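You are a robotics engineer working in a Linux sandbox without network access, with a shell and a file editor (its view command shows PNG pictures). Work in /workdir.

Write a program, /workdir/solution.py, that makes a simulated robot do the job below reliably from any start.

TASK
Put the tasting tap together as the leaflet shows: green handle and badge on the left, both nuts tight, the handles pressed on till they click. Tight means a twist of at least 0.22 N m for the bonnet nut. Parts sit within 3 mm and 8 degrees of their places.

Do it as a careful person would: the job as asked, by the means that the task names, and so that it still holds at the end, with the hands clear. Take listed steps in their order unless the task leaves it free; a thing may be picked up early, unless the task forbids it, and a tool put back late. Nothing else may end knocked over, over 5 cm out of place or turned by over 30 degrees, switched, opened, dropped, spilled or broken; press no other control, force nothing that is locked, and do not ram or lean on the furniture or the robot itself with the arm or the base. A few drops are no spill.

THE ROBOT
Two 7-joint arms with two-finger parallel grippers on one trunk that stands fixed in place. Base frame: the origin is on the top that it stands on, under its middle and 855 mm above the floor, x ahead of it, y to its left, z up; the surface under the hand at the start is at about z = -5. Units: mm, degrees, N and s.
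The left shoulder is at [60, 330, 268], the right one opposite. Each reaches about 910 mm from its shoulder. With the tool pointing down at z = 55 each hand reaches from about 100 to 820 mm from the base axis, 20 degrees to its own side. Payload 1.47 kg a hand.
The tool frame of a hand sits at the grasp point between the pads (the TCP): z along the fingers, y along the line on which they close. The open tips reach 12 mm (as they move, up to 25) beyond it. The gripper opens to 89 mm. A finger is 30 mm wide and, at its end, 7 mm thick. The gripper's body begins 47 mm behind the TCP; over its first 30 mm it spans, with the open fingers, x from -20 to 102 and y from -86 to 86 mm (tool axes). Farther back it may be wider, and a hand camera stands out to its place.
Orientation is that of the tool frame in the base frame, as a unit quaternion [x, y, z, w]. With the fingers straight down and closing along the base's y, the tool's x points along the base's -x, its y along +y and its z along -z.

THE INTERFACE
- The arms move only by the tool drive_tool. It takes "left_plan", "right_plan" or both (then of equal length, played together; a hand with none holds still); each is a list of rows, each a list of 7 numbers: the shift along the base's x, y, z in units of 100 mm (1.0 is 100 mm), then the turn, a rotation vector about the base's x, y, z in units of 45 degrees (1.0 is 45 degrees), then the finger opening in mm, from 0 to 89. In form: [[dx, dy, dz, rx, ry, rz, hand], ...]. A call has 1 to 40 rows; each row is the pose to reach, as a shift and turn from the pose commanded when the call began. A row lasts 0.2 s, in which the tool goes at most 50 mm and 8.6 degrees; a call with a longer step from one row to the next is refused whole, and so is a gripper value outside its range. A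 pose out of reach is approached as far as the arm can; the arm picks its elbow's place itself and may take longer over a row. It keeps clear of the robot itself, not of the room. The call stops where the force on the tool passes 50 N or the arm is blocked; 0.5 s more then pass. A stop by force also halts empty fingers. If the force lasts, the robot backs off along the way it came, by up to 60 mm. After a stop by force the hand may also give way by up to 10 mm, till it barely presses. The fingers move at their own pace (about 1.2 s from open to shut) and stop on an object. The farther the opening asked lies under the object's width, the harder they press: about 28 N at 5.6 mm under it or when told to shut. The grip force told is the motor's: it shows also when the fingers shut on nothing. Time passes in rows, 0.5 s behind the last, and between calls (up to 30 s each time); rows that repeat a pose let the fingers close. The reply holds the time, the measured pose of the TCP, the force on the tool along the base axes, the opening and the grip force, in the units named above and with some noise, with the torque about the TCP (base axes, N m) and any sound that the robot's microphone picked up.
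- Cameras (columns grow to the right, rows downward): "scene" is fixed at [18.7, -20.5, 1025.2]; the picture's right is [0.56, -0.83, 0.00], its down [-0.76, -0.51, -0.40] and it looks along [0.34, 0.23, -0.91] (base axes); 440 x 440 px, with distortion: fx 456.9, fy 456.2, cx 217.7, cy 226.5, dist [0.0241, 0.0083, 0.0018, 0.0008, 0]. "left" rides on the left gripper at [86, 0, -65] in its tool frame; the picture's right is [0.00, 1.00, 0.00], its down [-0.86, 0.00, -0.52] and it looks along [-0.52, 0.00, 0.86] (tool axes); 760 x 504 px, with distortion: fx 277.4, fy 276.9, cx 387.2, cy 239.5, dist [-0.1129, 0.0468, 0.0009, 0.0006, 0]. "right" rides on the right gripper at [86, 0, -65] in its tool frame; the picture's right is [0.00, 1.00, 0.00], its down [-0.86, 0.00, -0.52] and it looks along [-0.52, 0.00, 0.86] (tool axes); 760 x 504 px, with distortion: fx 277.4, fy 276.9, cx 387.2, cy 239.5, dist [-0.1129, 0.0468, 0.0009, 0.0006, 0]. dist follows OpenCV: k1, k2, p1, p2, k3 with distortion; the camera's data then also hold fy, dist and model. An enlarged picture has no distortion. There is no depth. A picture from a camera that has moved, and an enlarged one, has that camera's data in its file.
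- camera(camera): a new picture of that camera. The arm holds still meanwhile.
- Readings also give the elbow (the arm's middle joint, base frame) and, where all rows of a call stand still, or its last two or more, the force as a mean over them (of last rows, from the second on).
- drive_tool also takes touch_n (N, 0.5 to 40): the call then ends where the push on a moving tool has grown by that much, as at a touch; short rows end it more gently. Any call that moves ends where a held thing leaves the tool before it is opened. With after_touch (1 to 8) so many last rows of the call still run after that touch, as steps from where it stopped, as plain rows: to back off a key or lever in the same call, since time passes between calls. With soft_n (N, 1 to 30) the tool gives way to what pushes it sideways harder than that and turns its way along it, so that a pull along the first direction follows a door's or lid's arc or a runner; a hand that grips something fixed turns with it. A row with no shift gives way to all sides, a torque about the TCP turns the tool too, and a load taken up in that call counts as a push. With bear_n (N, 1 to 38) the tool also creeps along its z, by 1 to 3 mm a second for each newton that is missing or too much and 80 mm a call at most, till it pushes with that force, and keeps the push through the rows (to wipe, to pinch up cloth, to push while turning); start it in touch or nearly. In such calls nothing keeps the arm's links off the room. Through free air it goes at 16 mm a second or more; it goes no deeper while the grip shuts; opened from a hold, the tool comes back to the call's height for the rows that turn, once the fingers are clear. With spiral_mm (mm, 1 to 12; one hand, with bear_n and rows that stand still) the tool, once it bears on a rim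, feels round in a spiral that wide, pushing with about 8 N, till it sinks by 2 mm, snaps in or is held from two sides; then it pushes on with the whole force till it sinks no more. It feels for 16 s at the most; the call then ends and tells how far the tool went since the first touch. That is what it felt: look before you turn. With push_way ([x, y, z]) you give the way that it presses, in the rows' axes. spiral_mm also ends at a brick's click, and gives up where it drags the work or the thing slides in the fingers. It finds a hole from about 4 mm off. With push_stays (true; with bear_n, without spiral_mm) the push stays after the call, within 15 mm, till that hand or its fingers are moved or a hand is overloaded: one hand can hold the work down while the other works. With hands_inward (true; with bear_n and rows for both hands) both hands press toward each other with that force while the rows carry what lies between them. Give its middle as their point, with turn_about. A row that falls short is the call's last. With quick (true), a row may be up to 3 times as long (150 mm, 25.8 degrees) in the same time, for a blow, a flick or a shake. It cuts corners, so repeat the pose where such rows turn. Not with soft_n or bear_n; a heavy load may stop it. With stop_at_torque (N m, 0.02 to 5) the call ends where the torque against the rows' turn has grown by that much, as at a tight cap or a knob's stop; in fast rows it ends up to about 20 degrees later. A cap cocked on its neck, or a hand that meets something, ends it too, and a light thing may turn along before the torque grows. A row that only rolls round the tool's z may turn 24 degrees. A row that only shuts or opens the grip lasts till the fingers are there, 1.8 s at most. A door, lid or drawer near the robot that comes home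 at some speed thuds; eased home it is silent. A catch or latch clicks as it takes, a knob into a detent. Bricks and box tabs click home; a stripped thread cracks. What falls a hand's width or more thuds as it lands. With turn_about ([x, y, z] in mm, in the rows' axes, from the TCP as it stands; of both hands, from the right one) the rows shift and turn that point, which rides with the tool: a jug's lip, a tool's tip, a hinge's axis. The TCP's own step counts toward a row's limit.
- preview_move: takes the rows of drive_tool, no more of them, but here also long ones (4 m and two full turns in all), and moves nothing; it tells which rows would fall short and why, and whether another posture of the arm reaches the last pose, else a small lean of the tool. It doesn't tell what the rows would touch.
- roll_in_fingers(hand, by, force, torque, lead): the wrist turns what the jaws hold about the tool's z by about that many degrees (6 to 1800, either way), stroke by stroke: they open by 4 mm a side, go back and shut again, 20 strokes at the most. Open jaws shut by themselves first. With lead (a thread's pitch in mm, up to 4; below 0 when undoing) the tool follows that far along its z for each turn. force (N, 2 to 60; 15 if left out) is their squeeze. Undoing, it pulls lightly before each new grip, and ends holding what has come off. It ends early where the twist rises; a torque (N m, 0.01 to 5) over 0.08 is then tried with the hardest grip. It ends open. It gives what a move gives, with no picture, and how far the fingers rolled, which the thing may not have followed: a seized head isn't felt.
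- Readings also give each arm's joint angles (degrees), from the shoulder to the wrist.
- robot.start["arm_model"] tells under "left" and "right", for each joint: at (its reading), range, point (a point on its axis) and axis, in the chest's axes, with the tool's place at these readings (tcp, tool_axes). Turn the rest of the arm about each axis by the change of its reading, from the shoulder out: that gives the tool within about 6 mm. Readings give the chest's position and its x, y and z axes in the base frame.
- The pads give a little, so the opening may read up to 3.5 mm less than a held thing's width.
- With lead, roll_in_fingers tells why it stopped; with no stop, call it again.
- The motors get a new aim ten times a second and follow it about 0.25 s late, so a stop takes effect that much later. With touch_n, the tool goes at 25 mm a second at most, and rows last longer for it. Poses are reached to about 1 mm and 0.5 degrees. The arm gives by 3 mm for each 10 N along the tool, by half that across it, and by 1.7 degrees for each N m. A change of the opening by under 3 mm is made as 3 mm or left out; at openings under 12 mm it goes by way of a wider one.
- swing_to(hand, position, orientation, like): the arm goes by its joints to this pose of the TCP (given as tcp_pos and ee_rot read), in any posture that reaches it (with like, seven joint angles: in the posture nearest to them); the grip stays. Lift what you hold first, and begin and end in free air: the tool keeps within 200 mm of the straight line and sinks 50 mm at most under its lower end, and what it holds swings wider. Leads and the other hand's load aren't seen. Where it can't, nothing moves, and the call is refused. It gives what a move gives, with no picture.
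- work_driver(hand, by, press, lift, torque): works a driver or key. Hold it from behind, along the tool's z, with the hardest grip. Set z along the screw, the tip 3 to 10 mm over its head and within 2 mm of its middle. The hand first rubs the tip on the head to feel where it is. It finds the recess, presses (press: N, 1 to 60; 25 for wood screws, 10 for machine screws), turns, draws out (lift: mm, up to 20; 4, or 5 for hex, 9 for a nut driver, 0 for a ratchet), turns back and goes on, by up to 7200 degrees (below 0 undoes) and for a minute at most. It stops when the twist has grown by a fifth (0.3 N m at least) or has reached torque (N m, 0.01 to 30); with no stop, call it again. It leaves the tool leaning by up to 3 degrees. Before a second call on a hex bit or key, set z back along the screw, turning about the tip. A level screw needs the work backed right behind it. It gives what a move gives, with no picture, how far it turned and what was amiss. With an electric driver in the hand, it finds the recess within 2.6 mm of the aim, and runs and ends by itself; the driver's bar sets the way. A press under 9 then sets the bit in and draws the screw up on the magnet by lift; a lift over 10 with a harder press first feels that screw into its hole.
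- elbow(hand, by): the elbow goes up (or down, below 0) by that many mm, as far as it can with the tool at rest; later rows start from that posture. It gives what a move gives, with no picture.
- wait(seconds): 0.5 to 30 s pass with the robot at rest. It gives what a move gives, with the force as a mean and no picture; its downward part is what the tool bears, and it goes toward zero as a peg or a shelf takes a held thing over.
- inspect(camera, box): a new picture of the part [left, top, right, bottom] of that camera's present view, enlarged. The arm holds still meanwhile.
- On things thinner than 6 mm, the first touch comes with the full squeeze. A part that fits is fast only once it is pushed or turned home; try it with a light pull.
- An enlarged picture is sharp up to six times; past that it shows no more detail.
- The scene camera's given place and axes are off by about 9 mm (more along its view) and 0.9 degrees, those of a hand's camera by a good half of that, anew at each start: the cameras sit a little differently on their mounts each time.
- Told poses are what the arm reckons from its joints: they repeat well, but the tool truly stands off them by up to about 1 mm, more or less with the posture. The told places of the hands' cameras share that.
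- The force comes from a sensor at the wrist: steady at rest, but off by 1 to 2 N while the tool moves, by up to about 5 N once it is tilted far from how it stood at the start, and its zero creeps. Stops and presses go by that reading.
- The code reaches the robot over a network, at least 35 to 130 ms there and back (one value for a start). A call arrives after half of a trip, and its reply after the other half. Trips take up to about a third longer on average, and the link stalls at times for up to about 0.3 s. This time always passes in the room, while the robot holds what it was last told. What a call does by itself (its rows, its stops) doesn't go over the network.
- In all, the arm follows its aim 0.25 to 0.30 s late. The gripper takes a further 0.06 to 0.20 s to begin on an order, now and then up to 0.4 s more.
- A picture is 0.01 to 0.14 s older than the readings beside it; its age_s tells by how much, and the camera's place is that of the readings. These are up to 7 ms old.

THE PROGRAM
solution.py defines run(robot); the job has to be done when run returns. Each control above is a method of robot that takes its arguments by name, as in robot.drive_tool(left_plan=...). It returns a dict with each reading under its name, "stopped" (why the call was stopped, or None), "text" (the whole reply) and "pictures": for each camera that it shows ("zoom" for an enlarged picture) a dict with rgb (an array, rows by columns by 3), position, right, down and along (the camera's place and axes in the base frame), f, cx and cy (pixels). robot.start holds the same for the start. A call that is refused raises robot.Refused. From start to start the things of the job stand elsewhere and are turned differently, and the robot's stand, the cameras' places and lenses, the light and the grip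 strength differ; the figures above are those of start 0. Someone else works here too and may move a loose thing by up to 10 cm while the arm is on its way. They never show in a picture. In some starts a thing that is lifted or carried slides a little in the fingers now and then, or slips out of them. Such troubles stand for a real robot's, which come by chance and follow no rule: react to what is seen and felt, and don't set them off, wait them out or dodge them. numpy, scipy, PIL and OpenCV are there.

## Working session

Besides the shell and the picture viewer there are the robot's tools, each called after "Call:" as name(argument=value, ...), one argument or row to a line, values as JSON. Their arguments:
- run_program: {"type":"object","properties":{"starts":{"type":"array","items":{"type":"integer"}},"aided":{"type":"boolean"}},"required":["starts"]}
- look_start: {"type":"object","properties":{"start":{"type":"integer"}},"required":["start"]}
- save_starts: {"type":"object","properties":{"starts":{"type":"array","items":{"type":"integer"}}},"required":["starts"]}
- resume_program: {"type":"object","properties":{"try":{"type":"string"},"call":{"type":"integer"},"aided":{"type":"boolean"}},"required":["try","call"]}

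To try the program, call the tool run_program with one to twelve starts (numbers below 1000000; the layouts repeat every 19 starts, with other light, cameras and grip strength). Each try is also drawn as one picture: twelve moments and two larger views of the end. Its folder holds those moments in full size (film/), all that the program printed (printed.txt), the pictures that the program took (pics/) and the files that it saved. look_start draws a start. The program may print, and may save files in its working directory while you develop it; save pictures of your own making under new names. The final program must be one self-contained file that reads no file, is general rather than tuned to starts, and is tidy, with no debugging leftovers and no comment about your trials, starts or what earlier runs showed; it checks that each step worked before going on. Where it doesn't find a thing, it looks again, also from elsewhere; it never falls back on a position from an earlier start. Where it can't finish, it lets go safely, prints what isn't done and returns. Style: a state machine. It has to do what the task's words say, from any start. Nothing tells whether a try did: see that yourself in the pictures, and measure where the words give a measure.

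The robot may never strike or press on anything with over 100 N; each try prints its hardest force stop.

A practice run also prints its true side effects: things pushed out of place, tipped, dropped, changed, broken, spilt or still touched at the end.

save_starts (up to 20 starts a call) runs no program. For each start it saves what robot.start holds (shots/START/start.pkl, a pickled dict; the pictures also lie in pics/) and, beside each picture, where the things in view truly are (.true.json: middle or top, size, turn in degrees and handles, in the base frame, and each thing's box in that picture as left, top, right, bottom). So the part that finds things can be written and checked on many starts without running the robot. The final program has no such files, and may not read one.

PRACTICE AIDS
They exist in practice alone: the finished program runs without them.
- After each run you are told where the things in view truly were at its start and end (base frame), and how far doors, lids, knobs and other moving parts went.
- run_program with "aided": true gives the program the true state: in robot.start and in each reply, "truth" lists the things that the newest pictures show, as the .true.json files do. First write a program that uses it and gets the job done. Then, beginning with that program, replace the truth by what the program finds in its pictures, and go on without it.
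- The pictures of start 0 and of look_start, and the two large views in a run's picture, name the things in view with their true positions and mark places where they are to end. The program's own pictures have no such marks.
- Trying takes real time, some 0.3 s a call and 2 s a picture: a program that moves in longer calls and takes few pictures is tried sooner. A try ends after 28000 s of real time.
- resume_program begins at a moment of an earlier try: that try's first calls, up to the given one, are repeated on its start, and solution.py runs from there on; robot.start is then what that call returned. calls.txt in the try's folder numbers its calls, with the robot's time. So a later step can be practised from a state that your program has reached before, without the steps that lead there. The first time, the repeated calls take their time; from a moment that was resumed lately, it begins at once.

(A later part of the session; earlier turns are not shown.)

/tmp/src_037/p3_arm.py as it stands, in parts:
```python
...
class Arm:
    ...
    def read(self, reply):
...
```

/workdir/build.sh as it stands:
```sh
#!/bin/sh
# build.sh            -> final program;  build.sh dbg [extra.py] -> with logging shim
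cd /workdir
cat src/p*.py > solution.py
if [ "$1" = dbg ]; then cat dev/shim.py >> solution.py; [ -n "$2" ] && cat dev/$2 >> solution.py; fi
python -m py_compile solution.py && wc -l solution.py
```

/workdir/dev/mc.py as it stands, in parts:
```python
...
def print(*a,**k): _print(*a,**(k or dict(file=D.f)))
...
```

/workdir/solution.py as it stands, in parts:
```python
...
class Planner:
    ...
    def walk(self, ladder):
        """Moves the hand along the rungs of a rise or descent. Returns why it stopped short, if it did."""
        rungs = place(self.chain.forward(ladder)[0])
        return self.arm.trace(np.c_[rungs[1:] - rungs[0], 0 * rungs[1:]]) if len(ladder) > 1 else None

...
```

View /tmp/a.png

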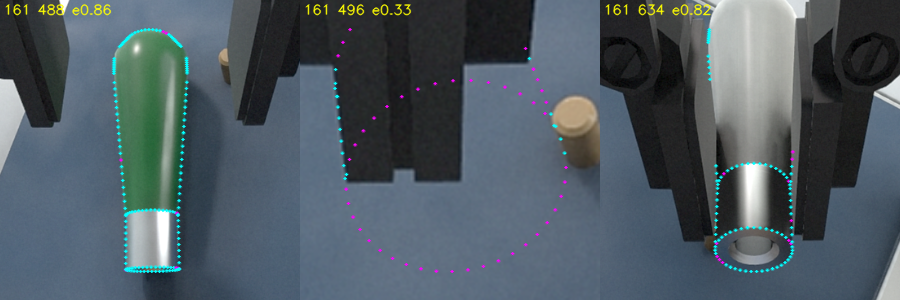

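```bash
cd /workdir && ./build.sh && cp solution.py dev/solution_038.py && rm -rf /tmp/src_038 && cp -r src /tmp/src_038; (python -m pyflakes solution.py 2>&1 | head -5); awk '{ if (length($0)>m) m=length($0) } END {print "longest line", m}' solution.py; grep -nE "open\(|truth|pickle|print\(|TODO|debug|run [0-9]|start [0-9]|trial" solution.py | cut -c1-170; python - <<'E'
import ast,re
s=open('/workdir/solution.py').read(); t=ast.parse(s)
names=set()
for n in ast.walk(t):
    if isinstance(n,(ast.FunctionDef,ast.ClassDef)): names.add(n.name)
    if isinstance(n,ast.alias): names.add(n.asname or n.name)
    if isinstance(n,ast.Name) and isinstance(n.ctx,ast.Store) and n.id.isupper(): names.add(n.id)
print('used once:',[n for n in sorted(names) if len(re.findall(r'\b'+n+r'\b',s,re.I))<2])
E
cat src/p2_vision.py; sed -n 1,74p src/p5_find.py; sed -n 125,184p src/p3_arm.py
```

```text
1853 solution.py
python3.13: No module named pyflakes
longest line 151
1384:                print(f"{state.name}: {trouble}")
1847:            print(f"FINISH: {trouble}")
1848:        print("Not done: " + ", ".join(step.name for step in self.todo) if self.todo else "The tap is assembled.")
used once: ['__post_init__']
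# ---------------------------------------------------------------- vision

GREYS = ("white", "black", "steel")
PLAINNESS = ("red", "brass", "green", *GREYS)
CLEAR = 0.62    # a fit's score that leaves no doubt


def ramp(x, low, high):
    return np.clip((x - low) / (high - low), 0, 1)


def tint(rgb, colour):
    """How much each pixel looks like the named colour, from 0 to 1."""
    log = np.log(cv2.GaussianBlur(rgb, (0, 0), 0.8) + 4)
    red, blue = log[..., 0] - log[..., 1], log[..., 2] - log[..., 1]
    board = ramp(blue - red, 0.3, 0.4) * ramp(blue, 0.05, 0.12)
    if colour == "blue":
        return board
    if colour == "red":
        return ramp(red, 0.45, 0.6) * ramp(blue, -0.6, -0.45)
    if colour == "brass":
        return ramp(blue, -0.55, -0.7) * ramp(red, -0.1, 0.02) * ramp(red, 0.55, 0.45)
    if colour == "green":
        return ramp(red, -0.25, -0.4) * ramp(blue, -0.1, -0.2)
    grey = ramp(np.hypot(red, blue), 0.3, 0.2)
    lightness = log[..., 1] - np.median(log[..., 1][board > 0.5] if board.mean() > 0.05 else log[..., 1] - 0.6)
    if colour == "white":
        return grey * ramp(lightness, 0.3, 0.6)
    if colour == "black":
        return grey * ramp(lightness, 0.5, 0.25)
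    return grey


class View:
    """A picture, the pose of its camera and the hand that took it."""

    def __init__(self, picture, mount=EYE, tool=None, width=0.0, gains=1.0):
        self.picture, self.tool, self.width = picture, tool, width
        self.rgb = np.multiply(picture["rgb"], gains, dtype=np.float32)
        self.size = np.array(self.rgb.shape[1::-1])
        self.told = EYE.copy()
        self.told[:3] = np.transpose([picture[k] for k in ("right", "down", "along", "position")])
        self.pose = self.told @ mount
        self.eye = place(self.pose)

    def project(self, points):
        pic = self.picture
        p = (np.asarray(points, float) - self.eye) @ self.pose[:3, :3]
        x, y = (np.clip(p[..., i] / np.maximum(p[..., 2], 1), -3, 3) for i in (0, 1))
        if pic.get("dist") is not None:
            k1, k2, p1, p2 = pic["dist"][:4]
            r = x * x + y * y
            g = 1 + k1 * r + k2 * r * r
            x, y = x * g + 2 * p1 * x * y + p2 * (r + 2 * x * x), y * g + p1 * (r + 2 * y * y) + 2 * p2 * x * y
        return np.stack([pic["cx"] + pic["f"] * x, pic["cy"] + pic.get("fy", pic["f"]) * y], -1)

    def shows(self, points):
        """Which points lie in the picture and not behind the hand."""
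        uv = self.project(points)
        seen = ((uv > 2) & (uv < self.size - 3)).all(-1)
        if self.tool is not None:
            points, eye = apply(inv(self.tool), points), apply(inv(self.tool), [self.eye])
            for block in fingers(self.width - 1) + [PALM]:
                seen &= ~block.hides(points, eye)
        return seen

    def sample(self, image, uv):
        uv = uv.astype(np.float32)
        return cv2.remap(image, uv[..., 0], uv[..., 1], cv2.INTER_LINEAR, borderMode=cv2.BORDER_REPLICATE)

    def from_above(self, frame, low, high, z, pitch=1.0):
        """The picture laid on a level plane of frame: colours, what is seen, and the plane's points."""
        x, y = np.meshgrid(np.arange(low[0], high[0], pitch), np.arange(low[1], high[1], pitch))
        points = apply(frame, np.c_[x.ravel(), y.ravel(), np.full(x.size, z)])
        seen = self.shows(points).reshape(x.shape)
        points = points.reshape(x.shape + (3,))
        return self.sample(self.rgb, self.project(points)), seen, points


@dataclass
class Fit:
    pose: np.ndarray
    edges: float        # share of the outline that the picture bears out
    colour: float       # share of the core that has the right colour
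    stray: float        # distance from the guess, in sigmas
    points: int = 1     # how much of the outline is in view
    cover: float = 0.0  # share of the picture's right colour that lies within the outline

    @property
    def score(self):
        return self.edges - 0.3 * (1 - self.colour) ** 2 - 0.008 * self.stray ** 2

    @property
    def good(self):
        return self.score > 0.45 and (self.colour > 0.35 or self.edges > 0.75)


class Fitter:
    """Fits a shape to a view. The shape may move from a guess by sigma, along and about the axes of pivot."""

    def __init__(self, view, shape, guess, sigma, pivot=None):
        self.view, self.shape, self.sigma = view, shape, np.array(sigma, float)
        self.pivot = shift(*along(guess, shape.middle)) if pivot is None else pivot
        self.rest = inv(self.pivot) @ guess
        self.scale = view.picture["f"] / np.linalg.norm(along(guess, shape.middle) - view.eye)
        self.grain = shape.grain * max(4, self.scale)
        self.small = cv2.resize(view.rgb, None, fx=1 / self.grain, fy=1 / self.grain, interpolation=cv2.INTER_AREA)
        self.tint = tint(self.small, shape.colour)
        self.smooth = np.sqrt(cv2.GaussianBlur(view.rgb, (0, 0), 0.45 * self.grain) + 4)
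        self.noise = 0.08 + 2.5 * np.median(np.linalg.norm(self.smooth[::4, 2:] - self.smooth[::4, :-2], axis=2))

    def pose(self, x):
        return self.pivot @ twist(x * self.sigma) @ self.rest

    def pixels(self, x, points):
        return self.view.project(apply(self.pose(x), points))

    def outline(self, x):
        """The shape's visible edge points, their pixels, their normals and how x moves them along those."""
        pose = self.pose(x)
        eye = apply(inv(pose), [self.view.eye])[0]
        points, ways = map(np.concatenate, zip(*(body.edges(eye) for body in self.shape.bodies)))
        seen = self.view.shows(apply(pose, points))
        for body in self.shape.bodies:
            seen &= ~body.hides(points, eye)
        points, ways = points[seen], ways[seen]
        uv = self.pixels(x, points)
        normals = unit(self.pixels(x, points + 0.1 * ways) - uv)[:, ::-1] * [1, -1]
        slopes = ((self.pixels(x + 0.01 * np.eye(6), points) - uv) * normals).sum(-1).T / 0.01
        return points, uv, normals, slopes

    def edge_maps(self):
        """Strength of the picture's edges in eight directions."""
        image = np.sqrt(cv2.GaussianBlur(self.small, (0, 0), 0.6) + 4)
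        gx, gy = cv2.Sobel(image, -1, 1, 0), cv2.Sobel(image, -1, 0, 1)
        xx, xy, yy = (gx * gx).sum(2), (gx * gy).sum(2), (gy * gy).sum(2)
        size = np.sqrt(xx + yy) + 1e-6
        ridge = np.maximum(size - 0.8 * cv2.GaussianBlur(size, (0, 0), 2.5), 0)
        strength = ridge ** 2 / (ridge ** 2 + (2 * np.median(size) + 0.3) ** 2)
        return [(strength * ((xx * c * c + 2 * xy * c * s + yy * s * s) / size ** 2) ** 4).astype(np.float32)
                for c, s in ((np.cos(a), np.sin(a)) for a in np.arange(8) * np.pi / 8)]

    def cells(self, x, points):
        uv = np.clip((self.pixels(x, points) + 0.5) / self.grain, 0, np.subtract(self.tint.shape[::-1], 1)).astype(int)
        return uv[..., 1], uv[..., 0]

    def search(self, rng):
        """Coarse to fine random search for the pose whose edges and colour agree best with the picture."""
        maps, core = self.edge_maps(), self.shape.core
        core = core[self.view.shows(apply(self.pose(np.zeros(6)), core))]
        best, tries = np.zeros(6), rng.normal(size=(3000, 6)) * rng.uniform(0.3, 1.6, (3000, 1))
        for blur in (5, 3, 2, 1, 1):
            points, _, normals, slopes = self.outline(best)
            if len(points) < 20:
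                break
            soft = np.array([cv2.GaussianBlur(cv2.dilate(m, np.ones((blur | 1,) * 2)), (0, 0), 0.7 * blur) for m in maps])
            some = rng.permutation(len(points))[:160]
            directions = np.rint(heading(normals[some]) / 22.5).astype(int) % 8
            score = soft[(directions, *self.cells(tries, points[some]))].mean(1) - 0.004 * (tries ** 2).sum(1)
            score += 0.25 * self.tint[self.cells(tries, core)].sum(1) / max(len(core), 1)
            parents = tries[np.argsort(-score)[:50]]
            best = parents[0]
            stiffness = slopes.T @ slopes / (len(points) * (0.35 * blur * self.grain) ** 2) + 4 * np.eye(6)
            jitter = rng.multivariate_normal(np.zeros(6), inv(stiffness), 1000)
            tries = np.r_[parents, np.repeat(parents, 20, 0) + jitter]
        return best

    def nearest_edges(self, uv, normals, reach):
        """Offsets along the normals to the picture's edges, and how clear these are."""
        t = np.arange(-int(reach) - 2, int(reach) + 3)
        lines = uv[:, None] + normals[:, None] * t[:, None]
        across = normals[:, None, ::-1] * [1, -1] * self.grain
        profile = sum(self.view.sample(self.smooth, lines + k * across) for k in (-1, 0, 1)) / 3
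        slope = np.linalg.norm(profile[:, 2:] - profile[:, :-2], axis=2)
        left, mid, right = slope[:, :-2], slope[:, 1:-1], slope[:, 2:]
        clear = mid ** 2 / (mid ** 2 + self.noise ** 2) * (mid >= left) * (mid >= right)
        pick = np.arange(len(uv)), (clear * mid ** 0.3 * np.exp(-(t[2:-2] / reach) ** 2)).argmax(1)
        fine = 0.5 * (left - right) / np.minimum(left - 2 * mid + right, -1e-6)
        return t[2:-2][pick[1]] + np.clip(fine[pick], -1, 1), clear[pick]

    def fit(self, tries=1):
        rng = np.random.default_rng(0)
        return max((self.refine(self.search(rng)) for _ in range(tries)), key=lambda fit: fit.score)

    def refine(self, x):
        """Draws the outline onto the nearest edges."""
        for reach in (3, 2.5, 2, 2, 2, 2):
            points, uv, normals, slopes = self.outline(x)
            if len(points) < 20:
                return Fit(self.pose(x), 0.0, 0.0, 0.0)
            offsets, clear = self.nearest_edges(uv, normals, reach * self.grain)
            agree = clear / (1 + (offsets / self.grain) ** 4)
            weighted = slopes.T * agree / (0.8 * self.grain) ** 2
            x = x + np.linalg.solve(weighted @ slopes + np.eye(6), weighted @ offsets - x)
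        core = self.shape.core[self.view.shows(apply(self.pose(x), self.shape.core))]
        hull = cv2.convexHull(np.stack(self.cells(x, self.shape.extent)[::-1], -1).astype(np.int32))
        return Fit(self.pose(x), agree.mean(), self.tint[self.cells(x, core)].sum() / max(len(core), 1), np.linalg.norm(x), len(points),
                   (cv2.fillConvexPoly(0 * self.tint, hull, 1) * self.tint).sum() / (self.tint.sum() + 1))


# ---------------------------------------------------------------- finding things

# How far a part may be shifted and turned from where it is thought to be
IN_HOLDER, RESTING = (2, 2, 0.3, 0.1, 0.1, 1.5), (4, 4, 0.6, 0.6, 0.6, 8)
HELD_OUT, ANYHOW = (2, 2, 2, 3, 3, 3), (5, 5, 6, 12, 12, 12)
TRAY_RIM = np.insert(Block((-97, -88, 19), (-14, 88, 19)).dots(6), 3, 7, 1)       # it shines like a lying lever


def within(points, corners, margin=0.0):
    low, high = corners
    return ((points[..., :2] > np.subtract(low, margin)) & (points[..., :2] < np.add(high, margin))).all(-1)


def find_board(views):
    """The tower's rough pose from where the blue board shows, and how well that fits, from 0 to 1."""
    pitch, blue = 4.0, []
    for view in views:
        colours, seen, points = view.from_above(EYE, (-60, -760), (860, 860), 4, pitch)
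        blue.append(tint(colours, "blue") * seen)
    blue = np.mean(blue, 0).astype(np.float32)
    spots = np.stack(np.meshgrid(np.arange(-300, 301, pitch), np.arange(-420, 421, pitch)), -1)
    fits = []
    for yaw in np.arange(-40, 40.1, 1.0):
        local = spots @ turn(z=yaw)[:2, :2]
        board = within(local, BOARD) & (local[..., 0] < RAIL) & ~within(local, BASE)
        pattern = np.where(board, 1.0, -1.5 * within(local, BOARD, 40)) / board.sum()
        _, score, _, (i, j) = cv2.minMaxLoc(cv2.matchTemplate(blue, pattern.astype(np.float32), cv2.TM_CCORR))
        fits.append((shift(*points[j + spots.shape[0] // 2, i + spots.shape[1] // 2]) @ turn(z=yaw), score))
    return max(fits, key=lambda fit: fit[1])


def colour_cast(view, tower):
    """How much more red, green and blue than usual the board shows."""
    colours, seen, points = view.from_above(tower, *BOARD, 0, 4.0)
    bare = colours[seen & ~within(apply(inv(tower), points), BASE, 20)]
    return np.clip(np.median((bare + 1) / (bare[:, 1:2] + 1), 0) / BOARD_COLOUR, 0.8, 1.25) if len(bare) else 1.0


class Calibration:
    """Finds the tower and how a camera sits on its hand, from looks at both collars from several sides."""
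    BETWEEN = shift(-30, 0, COLLAR_Z)
    TOPS = np.array([(0, -57.5, 16), (0, 57.5, 16)])
    SIGMA = np.array([3, 3, 7, 0.4, 0.4, 0.4, 15, 15, 8, 0.02, 0.02, 3])

    def __init__(self, arm):
        self.arm, self.rough, self.looks, self.error = arm, arm.tower, [], np.inf

    def poses(self, x):
        mount, tower = twist((x * self.SIGMA).reshape(2, 6))
        return mount, self.rough @ tower

    def misfit(self, x):
        mount, tower = self.poses(x)
        misses = np.array([np.cross(apply(inv(camera @ mount) @ tower @ self.BETWEEN, self.TOPS), rays) for camera, rays in self.looks])
        return np.r_[misses.mean(1), 2 * (misses[:, 0] - misses[:, 1])].ravel()

    def look(self):
        arm = self.arm
        guess = arm.tower @ self.BETWEEN
        view = arm.zoom(apply(guess, COLLARS.extent), 15 if self.looks else 35)
        fit = Fitter(view, COLLARS, guess, (9, 9, 6, 0.7, 0.5, 2)).fit(3)
        if fit.good:
            self.looks.append((view.told, unit(apply(inv(view.pose) @ fit.pose, self.TOPS))))
            x = least_squares(lambda x: np.r_[self.misfit(x) / 0.4, x], np.zeros(12)).x
            arm.mount, arm.tower = self.poses(x)
            self.error = np.abs(self.misfit(x)).max()


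def ground(points):
    """Height of the bench, the board, the tower's base or the tray under points of the tower's frame."""
    return np.max([np.where(within(points, (low[:2], high[:2])), high[2], -FAR) for low, high in BAY[:4]], 0)


def breadth(points):
    def bear(self, force, **options):
        """Presses straight down with that force."""
        self.drive(np.zeros((8, 6)), bear_n=force, push_way=[0, 0, -1], **options)
        self.aim = self.tool

    def lift(self, height, stride=25.0):
        return self.line(shift(z=height) @ self.aim, stride)

    def swing(self, q):
        goal = self.chain.forward(q[None])[0][0]
        turned = Rotation.from_matrix(goal[:3, :3])
        stopped = self.read(self.robot.swing_to(hand=self.side, position=place(goal).tolist(),
                                                orientation=turned.as_quat().tolist(), like=q.tolist()))
        self.aim = self.tool if stopped else twist([*place(goal), *turned.as_rotvec(degrees=True)])
        return stopped

    def grip(self, opening):
        """Sets the opening and waits till the fingers stand still."""
        self.opening = opening
        for _ in range(4):
            before = self.width
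            self.drive(np.zeros((2, 6)))
            if abs(self.width - opening) < 1 or abs(self.width - before) < 0.4:
                break

    def settle(self):
        """Lets the hand come to rest, as a picture is a little older than the pose told with it."""
        if not self.still:
            self.read(self.robot.wait(seconds=0.5))
            self.still = True

    def camera(self):
        self.settle()
        return View(self.robot.camera(camera=self.side)["pictures"][self.side], self.mount, self.tool, self.width, self.gains)

    def lens(self):
        """The camera's present geometry, without taking a picture."""
        view = View(self.robot.start["pictures"][self.side], EYE, self.tool, self.width)
        view.pose = self.tool @ self.camera_on_tool @ self.mount
        view.eye = place(view.pose)
        return view

    def zoom(self, points, margin):
        """An enlarged picture of points and of margin mm round them."""
        self.settle()
        lens = self.lens()
        uv = lens.project((np.asarray(points)[:, None] + margin * np.r_[lens.pose[:3, :2].T, -lens.pose[:3, :2].T]).reshape(-1, 3))
        low, high = np.clip(uv.min(0), 0, lens.size), np.clip(uv.max(0), 0, lens.size)
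        half = lens.size * np.clip(((high - low) / lens.size).max(), 1 / 6, 0.98) / 2
        middle = np.clip((low + high) / 2, half, lens.size - half)
        reply = self.robot.inspect(camera=self.side, box=[int(v) for v in (*(middle - half), *(middle + half))])
        return View(reply["pictures"]["zoom"], self.mount, self.tool, self.width, self.gains)

    def measure(self, shape, guess, *sigmas, pivot=None):
        """Fits a shape near a guess. Each further, wider sigma is believed only if it fits clearly better."""
        view = self.zoom(apply(guess, shape.extent), 2 * max(sigmas[-1][:3]) + 3)
        fits = [Fitter(view, shape, guess, sigma, pivot).fit(4) for sigma in sigmas]
        return fits[np.argmax([fit.score * min(fit.points / fits[0].points, 1) - 0.06 * rank for rank, fit in enumerate(fits)])]
```

```bash
cd /workdir && ./build.sh && cmp solution.py dev/solution_038.py && tail -3 solution.py
```

```text
1853 solution.py

def run(robot):
    Job(robot).run()
```

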